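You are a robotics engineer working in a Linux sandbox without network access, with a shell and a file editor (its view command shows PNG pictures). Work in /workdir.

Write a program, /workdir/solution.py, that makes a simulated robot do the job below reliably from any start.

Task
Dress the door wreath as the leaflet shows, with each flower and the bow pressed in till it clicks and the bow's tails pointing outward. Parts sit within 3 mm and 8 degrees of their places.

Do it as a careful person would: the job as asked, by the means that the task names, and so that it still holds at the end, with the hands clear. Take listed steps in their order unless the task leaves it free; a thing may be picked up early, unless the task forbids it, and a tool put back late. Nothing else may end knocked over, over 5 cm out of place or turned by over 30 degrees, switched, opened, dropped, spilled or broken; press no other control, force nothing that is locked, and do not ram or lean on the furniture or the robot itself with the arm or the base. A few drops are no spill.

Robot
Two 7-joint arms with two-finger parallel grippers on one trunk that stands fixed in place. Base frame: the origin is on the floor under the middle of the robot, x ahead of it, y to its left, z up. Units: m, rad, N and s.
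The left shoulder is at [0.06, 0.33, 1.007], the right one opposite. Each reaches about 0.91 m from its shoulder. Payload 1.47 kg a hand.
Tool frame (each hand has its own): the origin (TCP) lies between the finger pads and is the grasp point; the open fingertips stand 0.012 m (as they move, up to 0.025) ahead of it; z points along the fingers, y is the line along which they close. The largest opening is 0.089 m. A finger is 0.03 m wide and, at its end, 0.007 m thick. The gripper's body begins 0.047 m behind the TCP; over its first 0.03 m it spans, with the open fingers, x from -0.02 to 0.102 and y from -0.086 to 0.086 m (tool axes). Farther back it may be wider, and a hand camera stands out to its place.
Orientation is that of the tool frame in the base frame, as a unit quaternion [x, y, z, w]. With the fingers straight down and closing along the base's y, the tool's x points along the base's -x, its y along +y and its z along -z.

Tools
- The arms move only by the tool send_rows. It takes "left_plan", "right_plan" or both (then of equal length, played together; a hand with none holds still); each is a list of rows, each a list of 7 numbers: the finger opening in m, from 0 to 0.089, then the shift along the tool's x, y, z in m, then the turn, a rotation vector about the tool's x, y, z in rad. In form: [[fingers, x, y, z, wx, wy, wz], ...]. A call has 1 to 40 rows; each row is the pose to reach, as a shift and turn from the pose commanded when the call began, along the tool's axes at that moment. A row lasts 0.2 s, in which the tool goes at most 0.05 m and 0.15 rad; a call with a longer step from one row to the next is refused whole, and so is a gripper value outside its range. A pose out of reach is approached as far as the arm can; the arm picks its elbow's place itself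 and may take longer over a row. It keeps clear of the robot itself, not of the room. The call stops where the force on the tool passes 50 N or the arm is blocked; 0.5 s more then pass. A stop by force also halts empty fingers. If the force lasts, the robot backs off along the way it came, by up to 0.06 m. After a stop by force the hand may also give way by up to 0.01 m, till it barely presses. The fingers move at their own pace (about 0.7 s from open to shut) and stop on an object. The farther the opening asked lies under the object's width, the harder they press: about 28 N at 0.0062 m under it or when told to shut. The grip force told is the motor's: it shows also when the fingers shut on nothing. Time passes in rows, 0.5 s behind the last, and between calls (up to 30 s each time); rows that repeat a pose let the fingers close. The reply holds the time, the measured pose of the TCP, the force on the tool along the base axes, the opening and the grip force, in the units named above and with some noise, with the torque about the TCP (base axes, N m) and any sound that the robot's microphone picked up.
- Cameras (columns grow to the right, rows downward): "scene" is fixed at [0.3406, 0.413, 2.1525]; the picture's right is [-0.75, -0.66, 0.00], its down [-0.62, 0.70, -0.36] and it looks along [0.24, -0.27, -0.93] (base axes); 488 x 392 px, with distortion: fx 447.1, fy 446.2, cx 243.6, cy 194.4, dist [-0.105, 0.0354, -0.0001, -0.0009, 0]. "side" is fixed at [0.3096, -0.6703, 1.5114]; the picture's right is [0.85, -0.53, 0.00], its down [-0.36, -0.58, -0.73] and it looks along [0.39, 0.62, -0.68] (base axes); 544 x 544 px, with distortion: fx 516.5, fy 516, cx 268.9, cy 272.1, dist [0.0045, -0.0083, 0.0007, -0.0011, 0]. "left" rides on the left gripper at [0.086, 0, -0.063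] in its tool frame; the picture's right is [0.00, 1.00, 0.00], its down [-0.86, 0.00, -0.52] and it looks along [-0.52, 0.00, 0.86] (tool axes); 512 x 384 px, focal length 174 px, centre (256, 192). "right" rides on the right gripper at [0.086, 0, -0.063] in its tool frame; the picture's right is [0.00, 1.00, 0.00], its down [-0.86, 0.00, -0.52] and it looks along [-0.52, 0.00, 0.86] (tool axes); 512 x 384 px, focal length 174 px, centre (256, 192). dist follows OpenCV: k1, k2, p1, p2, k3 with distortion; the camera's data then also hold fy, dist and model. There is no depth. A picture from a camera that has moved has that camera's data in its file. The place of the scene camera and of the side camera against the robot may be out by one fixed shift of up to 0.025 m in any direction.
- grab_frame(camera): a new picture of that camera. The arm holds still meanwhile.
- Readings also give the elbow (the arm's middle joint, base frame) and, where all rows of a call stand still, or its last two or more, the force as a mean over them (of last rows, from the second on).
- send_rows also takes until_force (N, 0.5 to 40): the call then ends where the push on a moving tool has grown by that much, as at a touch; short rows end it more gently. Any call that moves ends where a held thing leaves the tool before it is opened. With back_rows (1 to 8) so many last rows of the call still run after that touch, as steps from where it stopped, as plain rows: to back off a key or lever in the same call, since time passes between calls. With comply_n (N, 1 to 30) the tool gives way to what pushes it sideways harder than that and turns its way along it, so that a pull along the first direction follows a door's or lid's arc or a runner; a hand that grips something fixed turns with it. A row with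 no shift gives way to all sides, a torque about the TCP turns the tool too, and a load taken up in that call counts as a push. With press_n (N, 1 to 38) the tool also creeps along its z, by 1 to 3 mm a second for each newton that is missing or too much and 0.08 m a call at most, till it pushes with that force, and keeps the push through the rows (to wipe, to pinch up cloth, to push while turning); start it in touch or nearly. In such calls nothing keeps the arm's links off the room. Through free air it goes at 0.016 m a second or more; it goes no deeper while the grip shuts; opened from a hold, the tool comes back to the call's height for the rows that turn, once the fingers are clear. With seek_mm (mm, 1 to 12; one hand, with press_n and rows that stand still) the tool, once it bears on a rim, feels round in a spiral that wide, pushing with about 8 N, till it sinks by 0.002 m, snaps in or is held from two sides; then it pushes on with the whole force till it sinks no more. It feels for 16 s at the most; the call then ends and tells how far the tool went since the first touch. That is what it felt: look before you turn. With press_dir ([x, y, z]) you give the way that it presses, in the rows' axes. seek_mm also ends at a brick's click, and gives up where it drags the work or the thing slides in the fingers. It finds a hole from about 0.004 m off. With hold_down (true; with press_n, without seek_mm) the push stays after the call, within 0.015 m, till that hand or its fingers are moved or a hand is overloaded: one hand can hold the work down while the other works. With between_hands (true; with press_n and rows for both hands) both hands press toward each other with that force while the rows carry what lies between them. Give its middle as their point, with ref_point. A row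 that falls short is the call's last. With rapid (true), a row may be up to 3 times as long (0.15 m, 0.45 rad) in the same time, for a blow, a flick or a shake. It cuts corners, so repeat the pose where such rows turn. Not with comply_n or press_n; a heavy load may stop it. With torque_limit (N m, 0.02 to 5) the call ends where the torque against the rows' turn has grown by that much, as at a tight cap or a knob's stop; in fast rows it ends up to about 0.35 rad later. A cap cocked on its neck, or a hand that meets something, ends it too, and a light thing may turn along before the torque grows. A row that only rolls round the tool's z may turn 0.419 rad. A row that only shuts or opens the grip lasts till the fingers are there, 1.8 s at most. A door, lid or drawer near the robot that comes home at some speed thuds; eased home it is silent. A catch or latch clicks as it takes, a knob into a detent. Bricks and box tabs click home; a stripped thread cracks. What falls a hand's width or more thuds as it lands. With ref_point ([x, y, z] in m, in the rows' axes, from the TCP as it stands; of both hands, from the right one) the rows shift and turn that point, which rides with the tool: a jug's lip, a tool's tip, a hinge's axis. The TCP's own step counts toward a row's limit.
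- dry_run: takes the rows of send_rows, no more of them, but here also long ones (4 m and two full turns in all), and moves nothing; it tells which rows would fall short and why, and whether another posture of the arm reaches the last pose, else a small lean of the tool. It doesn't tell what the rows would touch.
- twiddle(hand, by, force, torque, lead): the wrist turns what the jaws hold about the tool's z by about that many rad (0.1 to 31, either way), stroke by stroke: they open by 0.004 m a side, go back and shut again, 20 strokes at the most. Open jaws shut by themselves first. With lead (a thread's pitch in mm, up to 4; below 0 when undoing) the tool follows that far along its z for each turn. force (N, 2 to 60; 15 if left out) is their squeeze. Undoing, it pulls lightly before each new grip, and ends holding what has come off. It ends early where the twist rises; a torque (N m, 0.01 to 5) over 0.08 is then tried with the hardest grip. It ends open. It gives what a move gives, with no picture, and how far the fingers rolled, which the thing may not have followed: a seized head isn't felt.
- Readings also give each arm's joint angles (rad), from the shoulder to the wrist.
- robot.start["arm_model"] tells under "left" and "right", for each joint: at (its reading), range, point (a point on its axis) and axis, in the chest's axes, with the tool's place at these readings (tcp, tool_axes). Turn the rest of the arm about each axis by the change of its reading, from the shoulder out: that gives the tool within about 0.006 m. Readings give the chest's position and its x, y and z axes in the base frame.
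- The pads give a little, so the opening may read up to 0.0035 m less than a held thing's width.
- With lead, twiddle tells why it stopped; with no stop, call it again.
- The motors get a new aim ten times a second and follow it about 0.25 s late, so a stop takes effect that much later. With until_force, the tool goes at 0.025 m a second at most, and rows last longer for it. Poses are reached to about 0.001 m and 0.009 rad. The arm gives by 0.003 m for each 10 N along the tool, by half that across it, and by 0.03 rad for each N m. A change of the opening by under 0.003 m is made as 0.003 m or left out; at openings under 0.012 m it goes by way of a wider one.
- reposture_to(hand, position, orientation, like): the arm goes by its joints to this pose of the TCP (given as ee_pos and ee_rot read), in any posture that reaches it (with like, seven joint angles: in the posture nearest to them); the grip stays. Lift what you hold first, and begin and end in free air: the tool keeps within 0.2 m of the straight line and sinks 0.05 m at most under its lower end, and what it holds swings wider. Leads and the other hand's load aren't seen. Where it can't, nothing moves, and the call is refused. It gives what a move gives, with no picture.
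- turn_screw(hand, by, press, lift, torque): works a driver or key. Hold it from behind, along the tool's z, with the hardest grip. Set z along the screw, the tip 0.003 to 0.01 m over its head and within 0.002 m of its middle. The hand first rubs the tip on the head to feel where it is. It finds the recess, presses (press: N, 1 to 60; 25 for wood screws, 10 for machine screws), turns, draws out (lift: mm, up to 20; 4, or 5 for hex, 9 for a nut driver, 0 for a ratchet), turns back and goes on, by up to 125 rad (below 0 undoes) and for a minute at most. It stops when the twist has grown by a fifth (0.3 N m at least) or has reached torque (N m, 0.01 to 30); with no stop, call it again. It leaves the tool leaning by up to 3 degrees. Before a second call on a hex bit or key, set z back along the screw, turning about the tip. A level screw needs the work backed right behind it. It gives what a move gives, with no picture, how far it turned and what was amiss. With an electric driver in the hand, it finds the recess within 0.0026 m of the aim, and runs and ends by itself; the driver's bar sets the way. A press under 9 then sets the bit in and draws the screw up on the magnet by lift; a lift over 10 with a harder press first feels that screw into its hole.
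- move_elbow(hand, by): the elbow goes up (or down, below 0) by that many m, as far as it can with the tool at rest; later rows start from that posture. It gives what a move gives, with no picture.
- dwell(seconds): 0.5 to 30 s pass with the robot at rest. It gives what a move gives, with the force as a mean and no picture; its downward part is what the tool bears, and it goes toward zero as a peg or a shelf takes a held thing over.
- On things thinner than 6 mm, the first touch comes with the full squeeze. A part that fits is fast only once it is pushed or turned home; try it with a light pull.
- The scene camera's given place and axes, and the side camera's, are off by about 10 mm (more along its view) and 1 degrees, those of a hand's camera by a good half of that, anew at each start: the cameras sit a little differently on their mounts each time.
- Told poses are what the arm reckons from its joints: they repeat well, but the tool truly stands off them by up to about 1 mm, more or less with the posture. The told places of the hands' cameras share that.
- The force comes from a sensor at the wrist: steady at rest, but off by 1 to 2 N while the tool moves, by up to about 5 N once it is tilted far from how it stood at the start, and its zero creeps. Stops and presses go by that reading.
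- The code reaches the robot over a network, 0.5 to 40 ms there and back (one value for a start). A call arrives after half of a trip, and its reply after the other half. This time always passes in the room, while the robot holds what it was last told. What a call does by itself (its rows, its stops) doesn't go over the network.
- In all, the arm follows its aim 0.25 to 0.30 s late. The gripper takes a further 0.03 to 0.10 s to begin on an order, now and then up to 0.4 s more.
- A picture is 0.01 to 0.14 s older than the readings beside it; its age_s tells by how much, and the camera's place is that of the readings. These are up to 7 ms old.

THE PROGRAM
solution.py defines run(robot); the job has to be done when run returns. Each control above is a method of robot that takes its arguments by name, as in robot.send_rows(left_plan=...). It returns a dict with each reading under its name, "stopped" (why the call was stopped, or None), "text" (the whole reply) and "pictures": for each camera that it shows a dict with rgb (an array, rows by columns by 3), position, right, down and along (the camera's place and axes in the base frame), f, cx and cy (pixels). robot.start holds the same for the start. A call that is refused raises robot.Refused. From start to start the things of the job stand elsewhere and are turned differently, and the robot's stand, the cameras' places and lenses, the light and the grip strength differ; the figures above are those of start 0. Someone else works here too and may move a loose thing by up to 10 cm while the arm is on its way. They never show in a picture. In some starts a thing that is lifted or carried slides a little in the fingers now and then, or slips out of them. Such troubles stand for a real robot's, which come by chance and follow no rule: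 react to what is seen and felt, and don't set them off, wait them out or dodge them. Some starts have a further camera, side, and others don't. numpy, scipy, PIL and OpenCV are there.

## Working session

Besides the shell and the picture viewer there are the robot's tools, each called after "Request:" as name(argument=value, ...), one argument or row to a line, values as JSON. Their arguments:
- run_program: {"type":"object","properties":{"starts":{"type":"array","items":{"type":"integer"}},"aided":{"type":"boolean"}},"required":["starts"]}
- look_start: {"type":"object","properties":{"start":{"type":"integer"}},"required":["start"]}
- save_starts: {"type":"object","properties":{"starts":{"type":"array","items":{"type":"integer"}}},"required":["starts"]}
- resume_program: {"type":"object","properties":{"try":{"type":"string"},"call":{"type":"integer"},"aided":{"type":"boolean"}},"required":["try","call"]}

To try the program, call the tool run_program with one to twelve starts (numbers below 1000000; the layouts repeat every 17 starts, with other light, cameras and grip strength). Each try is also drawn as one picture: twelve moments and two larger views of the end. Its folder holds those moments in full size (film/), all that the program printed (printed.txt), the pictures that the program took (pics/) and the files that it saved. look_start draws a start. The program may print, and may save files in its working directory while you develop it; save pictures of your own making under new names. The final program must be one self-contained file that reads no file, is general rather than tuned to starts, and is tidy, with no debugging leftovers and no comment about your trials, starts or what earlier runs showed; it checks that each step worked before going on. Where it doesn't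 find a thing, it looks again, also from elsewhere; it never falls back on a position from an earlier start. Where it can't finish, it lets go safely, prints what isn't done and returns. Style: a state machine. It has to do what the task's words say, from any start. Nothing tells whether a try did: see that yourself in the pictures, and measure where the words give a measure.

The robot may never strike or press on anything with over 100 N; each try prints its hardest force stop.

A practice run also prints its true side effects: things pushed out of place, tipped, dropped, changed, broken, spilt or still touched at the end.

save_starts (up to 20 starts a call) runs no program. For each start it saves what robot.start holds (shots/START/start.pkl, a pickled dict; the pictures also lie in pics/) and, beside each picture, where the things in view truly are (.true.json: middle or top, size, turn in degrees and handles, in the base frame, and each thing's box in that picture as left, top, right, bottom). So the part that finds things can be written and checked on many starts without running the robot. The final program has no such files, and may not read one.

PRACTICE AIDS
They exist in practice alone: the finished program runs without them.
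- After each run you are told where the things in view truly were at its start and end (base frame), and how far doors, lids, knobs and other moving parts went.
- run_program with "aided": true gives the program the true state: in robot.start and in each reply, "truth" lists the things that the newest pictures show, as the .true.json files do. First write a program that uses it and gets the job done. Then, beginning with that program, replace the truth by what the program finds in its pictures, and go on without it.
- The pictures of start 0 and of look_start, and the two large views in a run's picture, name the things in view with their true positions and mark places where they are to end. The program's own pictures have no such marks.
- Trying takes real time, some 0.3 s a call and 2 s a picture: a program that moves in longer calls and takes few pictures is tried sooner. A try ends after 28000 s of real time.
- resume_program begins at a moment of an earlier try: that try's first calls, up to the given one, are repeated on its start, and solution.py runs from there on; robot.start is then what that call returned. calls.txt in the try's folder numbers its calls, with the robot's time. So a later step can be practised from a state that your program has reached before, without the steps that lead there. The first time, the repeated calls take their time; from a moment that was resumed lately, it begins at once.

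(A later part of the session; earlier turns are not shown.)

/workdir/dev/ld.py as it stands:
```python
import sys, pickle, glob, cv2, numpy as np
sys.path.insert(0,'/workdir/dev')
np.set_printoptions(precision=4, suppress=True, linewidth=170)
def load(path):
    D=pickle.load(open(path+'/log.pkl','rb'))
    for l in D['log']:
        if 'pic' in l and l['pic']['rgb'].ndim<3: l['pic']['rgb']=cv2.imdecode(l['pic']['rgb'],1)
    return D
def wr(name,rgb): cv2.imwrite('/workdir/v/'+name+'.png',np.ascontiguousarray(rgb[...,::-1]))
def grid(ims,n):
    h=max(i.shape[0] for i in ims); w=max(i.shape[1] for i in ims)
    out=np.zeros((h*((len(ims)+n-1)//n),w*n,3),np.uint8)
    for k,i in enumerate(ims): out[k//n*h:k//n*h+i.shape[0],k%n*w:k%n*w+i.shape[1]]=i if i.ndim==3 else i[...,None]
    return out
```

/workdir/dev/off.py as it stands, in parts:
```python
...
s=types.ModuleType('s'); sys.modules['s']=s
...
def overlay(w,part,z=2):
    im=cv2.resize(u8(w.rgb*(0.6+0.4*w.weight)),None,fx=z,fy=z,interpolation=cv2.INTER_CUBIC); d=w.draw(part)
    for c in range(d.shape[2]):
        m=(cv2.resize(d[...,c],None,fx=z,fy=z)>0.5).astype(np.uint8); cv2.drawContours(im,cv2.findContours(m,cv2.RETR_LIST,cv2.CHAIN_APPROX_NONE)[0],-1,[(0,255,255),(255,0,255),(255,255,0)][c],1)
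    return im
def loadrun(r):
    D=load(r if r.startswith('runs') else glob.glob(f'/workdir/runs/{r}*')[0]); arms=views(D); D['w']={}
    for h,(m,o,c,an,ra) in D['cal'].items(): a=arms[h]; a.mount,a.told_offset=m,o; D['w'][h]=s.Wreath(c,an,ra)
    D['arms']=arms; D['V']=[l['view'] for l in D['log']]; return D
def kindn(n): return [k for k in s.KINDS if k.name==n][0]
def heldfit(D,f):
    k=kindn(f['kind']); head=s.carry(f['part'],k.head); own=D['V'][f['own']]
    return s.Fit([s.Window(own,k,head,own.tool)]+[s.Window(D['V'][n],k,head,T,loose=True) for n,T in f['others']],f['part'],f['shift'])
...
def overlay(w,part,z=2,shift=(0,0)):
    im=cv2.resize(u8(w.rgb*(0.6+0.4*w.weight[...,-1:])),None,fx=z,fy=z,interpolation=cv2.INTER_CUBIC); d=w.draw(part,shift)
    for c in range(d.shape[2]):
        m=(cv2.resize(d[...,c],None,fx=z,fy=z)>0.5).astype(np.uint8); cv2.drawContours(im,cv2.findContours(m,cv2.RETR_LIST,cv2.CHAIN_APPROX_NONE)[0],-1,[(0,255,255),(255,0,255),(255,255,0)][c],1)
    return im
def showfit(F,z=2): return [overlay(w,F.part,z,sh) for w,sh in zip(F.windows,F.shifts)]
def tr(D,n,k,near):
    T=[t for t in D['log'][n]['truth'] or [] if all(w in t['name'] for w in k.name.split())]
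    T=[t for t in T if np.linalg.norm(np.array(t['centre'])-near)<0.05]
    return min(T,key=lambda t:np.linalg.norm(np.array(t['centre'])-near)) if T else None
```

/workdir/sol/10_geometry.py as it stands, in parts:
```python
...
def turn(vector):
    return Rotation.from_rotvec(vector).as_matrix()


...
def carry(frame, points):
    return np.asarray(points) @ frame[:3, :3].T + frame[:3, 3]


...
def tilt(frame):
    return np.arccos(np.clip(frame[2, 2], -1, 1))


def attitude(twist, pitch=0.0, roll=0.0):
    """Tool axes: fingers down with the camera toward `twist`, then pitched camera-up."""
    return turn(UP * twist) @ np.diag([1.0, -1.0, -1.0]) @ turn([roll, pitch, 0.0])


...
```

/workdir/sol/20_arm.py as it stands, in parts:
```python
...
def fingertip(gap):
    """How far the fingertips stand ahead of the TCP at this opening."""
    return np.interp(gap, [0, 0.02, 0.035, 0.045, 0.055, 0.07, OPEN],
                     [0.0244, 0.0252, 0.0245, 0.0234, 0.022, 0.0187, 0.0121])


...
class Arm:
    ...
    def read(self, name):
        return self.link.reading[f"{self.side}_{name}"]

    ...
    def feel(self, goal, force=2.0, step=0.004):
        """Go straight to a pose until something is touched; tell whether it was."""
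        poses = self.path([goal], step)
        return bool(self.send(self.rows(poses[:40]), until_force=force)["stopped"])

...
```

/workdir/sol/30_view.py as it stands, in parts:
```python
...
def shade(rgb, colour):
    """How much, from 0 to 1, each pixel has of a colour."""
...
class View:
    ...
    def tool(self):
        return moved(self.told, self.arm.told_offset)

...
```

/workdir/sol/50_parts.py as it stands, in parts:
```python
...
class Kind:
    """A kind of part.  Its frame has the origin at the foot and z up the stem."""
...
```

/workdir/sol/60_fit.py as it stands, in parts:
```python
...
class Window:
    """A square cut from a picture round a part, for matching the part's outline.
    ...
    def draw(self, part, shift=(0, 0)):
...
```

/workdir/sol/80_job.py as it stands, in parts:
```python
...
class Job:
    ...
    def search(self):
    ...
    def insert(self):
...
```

View /workdir/v/a.png

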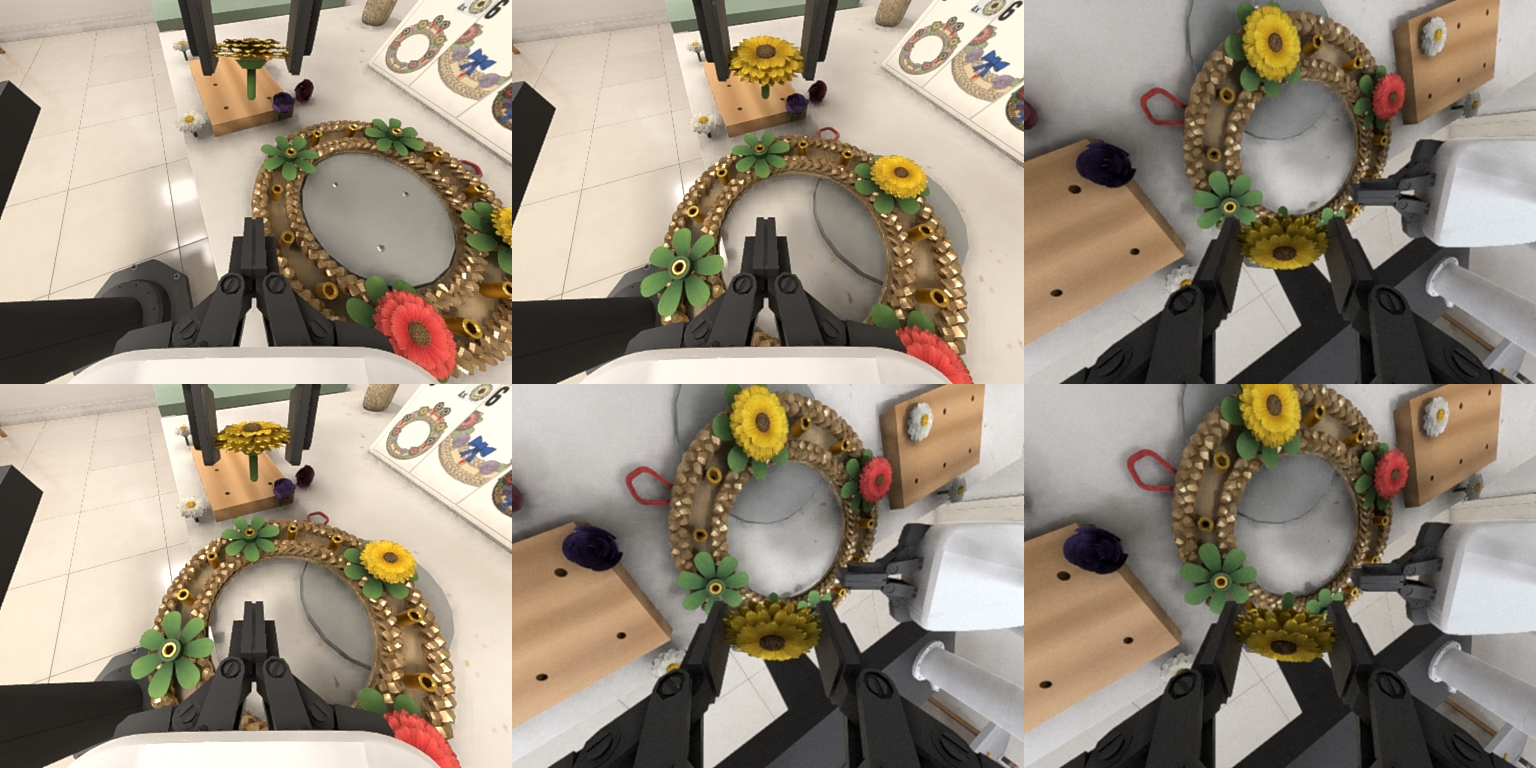

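```bash
cd /workdir; cat > dev/v6.py <<'E'
from off import *
import re,collections
S=collections.defaultdict(list); ims=[]
for r in sorted(glob.glob('/workdir/runs/013*')):
    D=loadrun('runs/'+r.split('/')[-1]); H=[f for f in D['fits'] if f['what']=='held']
    for f in H:
        k=kindn(f['kind']); own=D['V'][f['own']]; c=s.carry(f['part'],[0,0,k.height/2]); P=own.tool@f['part']
        t=tr(D,f['own'],k,s.carry(own.tool,c))
        if t and f['q']>0.45:
            e=c-s.carry(np.linalg.inv(own.tool),t['centre'])
            S[k.name.split()[-1],own.arm.side].append(np.r_[e*1000,np.degrees(s.tilt(P))-t['tilt'],f['shift'][1:].ravel()*1000])
        if (r[-2:],f['own']) in [('19',106),('21',86)] or (r[-2:]=='27' and k is s.PINK and f['q']<0.65): ims+=showfit(heldfit(D,f),4)
    print(r[-2:],[(h,(np.array(c[2])*1000).round(1)) for h,c in D['cal'].items()])
for k,v in sorted(S.items()): v=np.array(v); print(k,len(v),'mean',v.mean(0).round(1),'sd',v.std(0).round(1))
wr('a',grid(ims,3))
E
python dev/v6.py
```

```text
18 [('left', array([678.5, 149.2, 767.2])), ('right', array([679.8, 149.5, 766.9]))]
19 [('left', array([681.5, -48.4, 767. ])), ('right', array([680.7, -49.9, 767.8]))]
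21 [('left', array([680.3, -50.3, 766.9])), ('right', array([680. , -50.4, 766.6]))]
24 [('left', array([680. ,  50. , 767.2])), ('right', array([680. ,  50.5, 767.1]))]
25 [('left', array([679.6, -50. , 766.4])), ('right', array([678.8, -50.4, 765.5]))]
27 [('left', array([679.9,  49.1, 767.7])), ('right', array([680.2,  49.9, 766.6]))]
('collar', 'left') 12 mean [-0.3  0.2  0.1  0.1 -0.7 -0.1  0.1  0.2] sd [0.7 1.1 0.9 0.5 0.7 0.2 0.5 0.4]
('collar', 'right') 12 mean [-0.4 -0.2  0.4  0.1  0.2 -0.1 -0.5  0.3] sd [1.  0.4 0.8 0.3 0.8 0.2 0.5 0.3]
('daisy', 'left') 3 mean [-0.4  0.8 -1.1 -1.2 -0.8 -0.2 -0.3  0. ] sd [0.1 0.3 0.3 0.2 0.1 0.1 0.2 0.1]
('daisy', 'right') 14 mean [-0.2  0.5  0.7 -1.6 -0.5  0.1 -0.2  0. ] sd [0.5 0.3 0.9 1.1 0.3 0.2 0.2 0.2]
('gerbera', 'left') 12 mean [-0.6 -0.  -0.7  0.  -0.3  0.6  0.2 -0.4] sd [1.  1.1 0.8 1.  0.4 0.4 0.4 0.2]
('gerbera', 'right') 10 mean [-0.4  0.4 -0.2  0.5 -0.3  0.3 -0.5 -0. ] sd [0.9 0.4 0.6 1.1 0.4 0.5 0.7 0.2]
('rose', 'left') 10 mean [-0.5  0.7  0.5 -1.1 -0.5  0.2 -0.1 -0.2] sd [0.9 1.  1.3 1.6 0.4 0.2 0.7 0.5]
('rose', 'right') 13 mean [-0.9  0.5  1.2  0.   0.1  0.6 -0.5 -0.2] sd [0.9 0.7 0.6 2.1 0.5 0.3 0.6 0.3]
```

View /workdir/v/a.png

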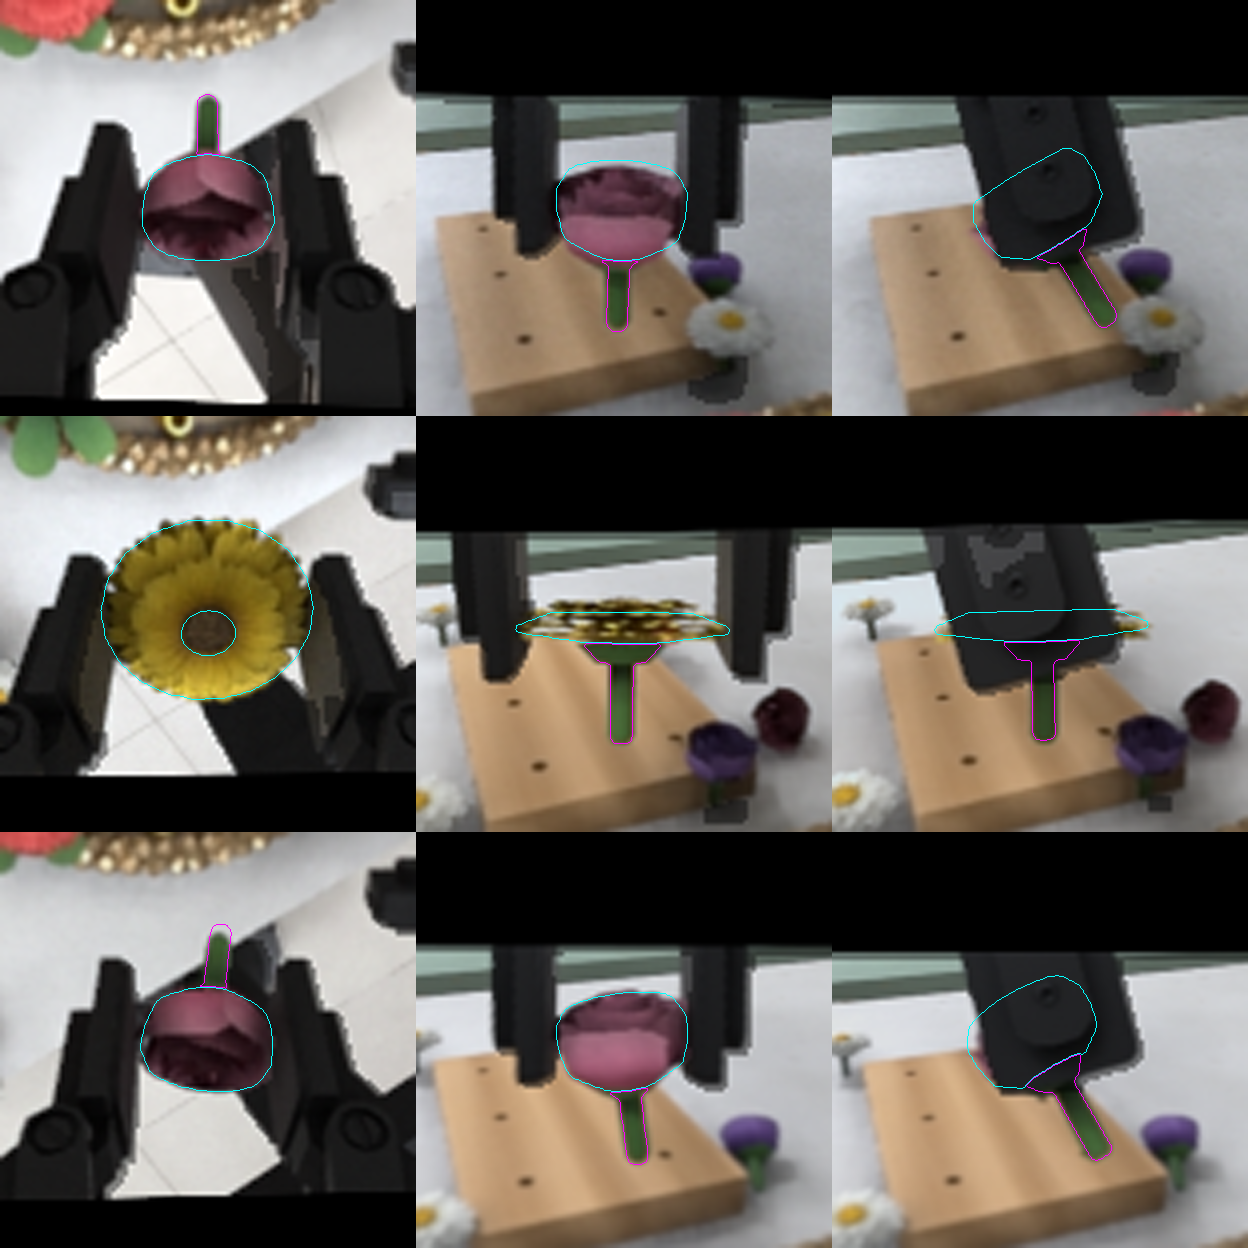

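```bash
cd /workdir; cat > dev/v7.py <<'E'
from off import *
import re,collections
A=[]
for r in sorted(glob.glob('/workdir/runs/013*'))+['/workdir/runs/012_start0']:
    D=loadrun('runs/'+r.split('/')[-1]); L=D['log']
    txt=open(r+'/printed.txt').read()
    for m in re.finditer(r'held #(\d+)[^\n]*\n[^\n]*insert[^\n]*\n   socket \[([^\]]*)\][^\n]*\n((?:   feel[^\n]*\n)+)([^\n]*)',txt):
        n=int(m[1]); top=np.array(m[2].split(),float); feels=m[3].strip().split('\n')
        f=[f for f in D['fits'] if f['what']=='held' and f['others'][0][0]==n][0]; k=kindn(f['kind']); own=D['V'][f['own']]
        if 'check' not in m[4]: continue
        c=s.carry(f['part'],[0,0,k.height/2]); t=tr(D,f['own'],k,s.carry(own.tool,c)); t2=tr(D,f['own']+2,k,top)
        if not t or not t2 or t2['tilt']>3: continue
        ang=np.radians(np.array(re.search(r'\[([^\]]*)\]',feels[0])[1].split(),float)); R=s.attitude(*ang); Z=s.turn([0,0,-ang[0]])
        e1=Z@R@(c-s.carry(np.linalg.inv(own.tool),t['centre']))*1000; e1w=(s.carry(own.tool,c)-t['centre'])*1000
        e2=Z@(top-t2['centre'])*1000
        A.append(np.r_[e1,e2[:2],e2[:2]-e1[:2],len(feels),np.degrees(ang[1])])
        print(r[-2:],own.arm.side[0],k.name[:6],np.degrees(ang).round(),'e1',e1.round(1),'e2',e2[:2].round(1),'diff',(e2-e1)[:2].round(1),len(feels))
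A=np.array(A); print(A.mean(0).round(2),A.std(0).round(2))
E
python dev/v7.py | awk 'NR%2==0 || NR>95' | cut -c1-130 | tail -52
```

```text
18 l collar [-10.   0.   0.] e1 [-1.5 -1.6  0.8] e2 [-0.7 -2. ] diff [ 0.8 -0.5] 5
18 r collar [31. 10.  1.] e1 [-0.2  0.6  0.1] e2 [-0.5  0.3] diff [-0.3 -0.3] 1
18 r red ge [34.  0.  1.] e1 [-1.  -1.   0.8] e2 [-0.3 -0.4] diff [0.7 0.6] 1
18 l red ge [-9. -1. -1.] e1 [-1.3 -1.3  0.6] e2 [-1.3 -1.1] diff [-0.1  0.2] 1
18 l pink r [-9. 42. -1.] e1 [-1.2 -0.3 -0. ] e2 [-2.1 -1.1] diff [-0.9 -0.8] 1
18 l pink r [-9. 43. -2.] e1 [-1.3 -1.  -0.4] e2 [-1.9 -0.9] diff [-0.5  0.1] 1
18 l pink r [-3.  5. -3.] e1 [-1.2 -1.9  0. ] e2 [-0.6 -0.2] diff [0.6 1.7] 1
18 l purple [-25.  39.  -3.] e1 [-1.5 -0.8  0.2] e2 [-1.6 -0.8] diff [-0.1  0.1] 1
18 r daisy [18. -1. -1.] e1 [ 0.5 -0.2  1.1] e2 [0.1 0.1] diff [-0.4  0.3] 1
18 l daisy [-47.  15.  -1.] e1 [-0.7 -0.5  0.5] e2 [-0.7 -1.2] diff [ 0.1 -0.7] 1
19 l collar [-27.  21.   0.] e1 [-0.1  0.8 -2.2] e2 [-0.5  1.3] diff [-0.3  0.5] 1
19 r collar [21.  0.  0.] e1 [ 1.3 -0.5  0.1] e2 [1.3 0.1] diff [0.1 0.6] 1
19 r red ge [23. -2. -1.] e1 [ 1.1 -0.8  0.5] e2 [1.3 0.4] diff [0.1 1.3] 1
19 l red ge [-31.   1.   1.] e1 [-2.6  1.9 -0.8] e2 [-0.9  1.1] diff [ 1.7 -0.8] 4
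21 l collar [-27.  25.   0.] e1 [0.9 0.1 0. ] e2 [ 0.2 -0.6] diff [-0.7 -0.7] 1
21 r collar [20.  0. -1.] e1 [-0.1  0.6 -0.7] e2 [0.9 0. ] diff [ 0.9 -0.6] 5
21 r red ge [15. -1.  0.] e1 [-0.7 -0.   0.2] e2 [-0.   0.3] diff [0.7 0.4] 1
24 l collar [-14.   0.   0.] e1 [-0.6  0.  -0.4] e2 [-0.6 -0.7] diff [ 0.1 -0.7] 1
24 r collar [24.  0.  0.] e1 [-0.   0.3  0.4] e2 [2.3 0.8] diff [2.4 0.5] 6
24 r red ge [24.  0.  0.] e1 [-0.6 -0.3  0.9] e2 [ 0.1 -0. ] diff [0.7 0.3] 1
24 l red ge [-15.   0.   0.] e1 [-0.2 -0.   0.8] e2 [ 0.1 -0.2] diff [ 0.4 -0.1] 4
25 l collar [-27.  31.   0.] e1 [ 0.1 -0.8 -0.2] e2 [-0.6  0. ] diff [-0.7  0.8] 1
25 r collar [12. 10.  0.] e1 [-1.2  1.  -1.9] e2 [-1.1  1.5] diff [0.1 0.5] 1
27 l collar [-17.  11.   0.] e1 [-0.2 -0.3  0.3] e2 [ 0.8 -0.1] diff [0.9 0.2] 1
27 r collar [19. 21.  1.] e1 [-1.2  0.  -2.2] e2 [0.4 0.1] diff [1.6 0. ] 5
27 r yellow [26. 15. -1.] e1 [-1.2 -0.6 -1.1] e2 [ 0.4 -0.8] diff [ 1.6 -0.3] 4
27 l yellow [-19.   7.   1.] e1 [ 0.7 -0.5  1.7] e2 [-0.2 -0.6] diff [-0.9 -0.1] 1
27 l pink r [-65. -15.   7.] e1 [ 1.1 -1.1 -2.3] e2 [-0.  -0.8] diff [-1.2  0.4] 1
27 r pink r [26. 45.  2.] e1 [-0.6  0.6 -1.5] e2 [-0.7 -0. ] diff [-0.1 -0.6] 1
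27 r pink r [22. 43.  0.] e1 [ 0.1  0.2 -1.4] e2 [-0.9 -0.3] diff [-1.  -0.5] 1
27 r purple [ -9. -11.  -6.] e1 [-1.2 -1.2 -1.9] e2 [0.3 0.6] diff [1.6 1.7] 1
27 r purple [-19.  -1.  -1.] e1 [-1.6 -1.1 -1.9] e2 [ 0.4 -0.2] diff [2. 1.] 1
27 r purple [10. 28. -6.] e1 [-2.2 -1.1 -2. ] e2 [ 0.4 -2.5] diff [ 2.6 -1.4] 4
t0 l collar [-18.  10.   0.] e1 [-0.7 -0.8  0.7] e2 [-0.6  0.6] diff [0.  1.5] 1
t0 r collar [19. 21.  1.] e1 [-0.1 -0.6  0.6] e2 [-0.4 -0.9] diff [-0.3 -0.3] 1
t0 r yellow [ 8. 13.  3.] e1 [-1.  -1.8  0.3] e2 [ 0.1 -1. ] diff [1.1 0.7] 6
[-0.49 -0.37 -0.23 -0.15 -0.16  0.34  0.21  2.03 13.08] [ 0.82  0.87  1.06  0.85  0.92  0.89  0.93  1.92 16.93]
```

```bash
cd /workdir; cat > dev/fing.py <<'E'
from off import *
from itertools import product
def fingers(gap):
    tip=s.fingertip(gap)
    plate=[(x*sx,y,z) for sx in (1,-1) for y in (0,0.007) for x,z in ((0.011,0),(0.0138,-0.0012),(0.015,-0.004),(0.015,-0.045))]
    boss=[(x*sx,y,z) for sx in (1,-1) for y in (0,0.012) for x,z in ((0.003,-0.008),(0.009,-0.014),(0.009,-0.045))]
    pieces=[((np.array(p)+[0,gap/2,tip])*[1,side,1],0) for p in (plate,boss) for side in (1,-1)]
    return s.Kind('fingers',('green',),pieces,np.array([0,0,tip]),0,0,0,[],round=False)
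def finger_shift(view,tool,gap,kind,show=False):
    K=fingers(gap); w=s.Window(view,K,K.head,tool)
    bright=np.minimum(w.rgb.max(-1)+0.5*np.max([s.shade(w.rgb,c) for c in kind.colours],0),0.7)
    shown=cv2.erode((w.rgb.max(-1)>0).astype(np.float32),np.ones((9,9)))
    edges=(cv2.GaussianBlur(bright,(0,0),1.5)-bright)*shown
    shift=np.zeros(2)
    near=s.Kind('',('green',),[(np.array([[x,y,K.head[2]+z] for x in (-.02,.02) for y in (-gap/2-.016,gap/2+.016) for z in (0.004,-0.014)]),0)],K.head,0,0,0,[])
    w.kind=near; reg=w.draw(np.eye(4))[...,0]; w.kind=K
    for _ in range(3):
        m=w.draw(np.eye(4),shift)[...,0]; m=(cv2.GaussianBlur(m,(0,0),0.6)-cv2.GaussianBlur(m,(0,0),1.5))*reg
        sc=cv2.matchTemplate(edges,m[4:-4,4:-4],cv2.TM_CCORR)
        i,j=np.array(np.unravel_index(sc[1:-1,1:-1].argmax(),(7,7)))+1
        pk=[(a-c)/(2*(a-2*b+c)) for a,b,c in (sc[i,j-1:j+2],sc[i-1:i+2,j])]
        shift=shift+0.00085*(np.array([j,i])-4+np.clip(pk,-1,1))
    return shift*1000,sc.max()/np.sum(m*m),overlay(w,np.eye(4),3,shift) if show else None
if __name__=='__main__':
    import collections; ims=[]; A=collections.defaultdict(list)
    for r in sorted(glob.glob('/workdir/runs/013*')):
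        D=loadrun('runs/'+r.split('/')[-1]); H=[f for f in D['fits'] if f['what']=='held' and f['q']>0.45]; B=collections.defaultdict(list)
        for n,f in enumerate(H):
            own=D['V'][f['own']]; gap=D['log'][f['own']]['gap']; k=kindn(f['kind'])
            R=[finger_shift(v,T,gap,k,True) for v,T in [(own,own.tool)]+[(D['V'][n],T) for n,T in f['others']]]
            x=np.r_[R[0][0],R[1][0],R[2][0],[q[1] for q in R]]; B[own.arm.side].append(x); A[k.name.split()[-1]].append(x)
            if r[-2:]=='27' and n in (0,3,5,9,11): ims+=[r[2] for r in R]
        for h,v in B.items():
            V=[l['view'] for l in D['log'] if l['side']==h and l['tag']=='prepare']
            c=np.array([finger_shift(v,v.tool,0.0889,s.COLLAR)[0] for v in V])
            print(r[-2:],h[0],len(v),np.mean(v,0)[:6].round(1),'sd',np.std(v,0)[:6].round(1),'open',np.median(c,0).round(2),c.std(0).round(2))
    for h,v in A.items(): print(h,np.mean(v,0).round(2),np.min(v,0)[6:].round(2))
    wr('a',grid(ims,6))
E
python dev/fing.py
```

```text
18 l 15 [ 0.7  1.5 -0.6 -0.6 -0.7 -0.2] sd [0.2 0.2 0.3 0.3 0.3 0.4] open [0.46 3.81] [0.38 0.46]
18 r 8 [ 0.2  0.1 -0.2  0.4 -0.2  0.9] sd [0.1 0.1 0.2 0.3 0.2 0.2] open [0.26 2.53] [0.13 0.42]
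19 l 6 [-0.  -0.  -1.1  3.  -1.   3. ] sd [0.1 0.2 0.2 0.2 0.3 0.1] open [-0.08  1.8 ] [0.38 0.68]
19 r 4 [ 1.1 -0.5 -0.4 -1.7 -0.4 -0.8] sd [0.1 0.5 0.1 0.3 0.2 0.2] open [0.71 1.67] [0.25 0.67]
21 l 6 [0.2 0.1 0.1 0.2 0.3 0.5] sd [0.1 0.3 0.2 0.3 0.2 0.1] open [0.14 1.76] [0.24 0.43]
21 r 4 [ 0.5 -0.1  0.5  0.9  0.4  0.9] sd [0.1 0.3 0.2 1.  0.3 0.5] open [0.3  1.98] [0.24 0.54]
24 l 19 [-0.  -0.  -0.3  0.1 -0.2  0.3] sd [0.1 0.1 0.2 0.3 0.2 0.3] open [-0.08  2.4 ] [0.23 0.5 ]
24 r 4 [ 0.7 -0.3 -0.1  0.4 -0.4  0.3] sd [0.1 0.5 0.1 0.2 0.2 0. ] open [0.41 2.44] [0.25 0.51]
25 l 2 [ 0.2 -0.3 -0.8  0.  -0.6  0.3] sd [0.  0.1 0.3 0.2 0.6 0.2] open [0.22 1.94] [0.11 0.2 ]
25 r 2 [ 0.  -0.4  1.   2.   0.9  1.7] sd [0.  0.  0.4 0.  0.4 0. ] open [0.1  1.58] [0.09 0.17]
27 l 6 [ 0.3  0.1  0.1 -0.9  0.4 -0.3] sd [0.1 0.1 0.4 0.7 0.2 0.7] open [0.12 2.1 ] [0.35 0.52]
27 r 27 [ 0.1  0.1 -0.3  2.1 -0.4  2.3] sd [0.1 0.2 0.3 0.6 0.3 0.3] open [0.23 2.4 ] [0.28 0.73]
collar [ 0.37 -0.26 -0.12  0.73 -0.15  0.95  0.3   0.29  0.42] [0.23 0.18 0.29]
gerbera [ 0.36  0.28 -0.17  0.16 -0.11  0.69  0.3   0.31  0.39] [0.22 0.25 0.27]
rose [ 0.21  0.36 -0.42  0.49 -0.34  0.73  0.3   0.34  0.42] [0.16 0.25 0.29]
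daisy [ 0.21  0.41 -0.31  1.58 -0.45  1.72  0.29  0.36  0.36] [0.21 0.32 0.24]
```

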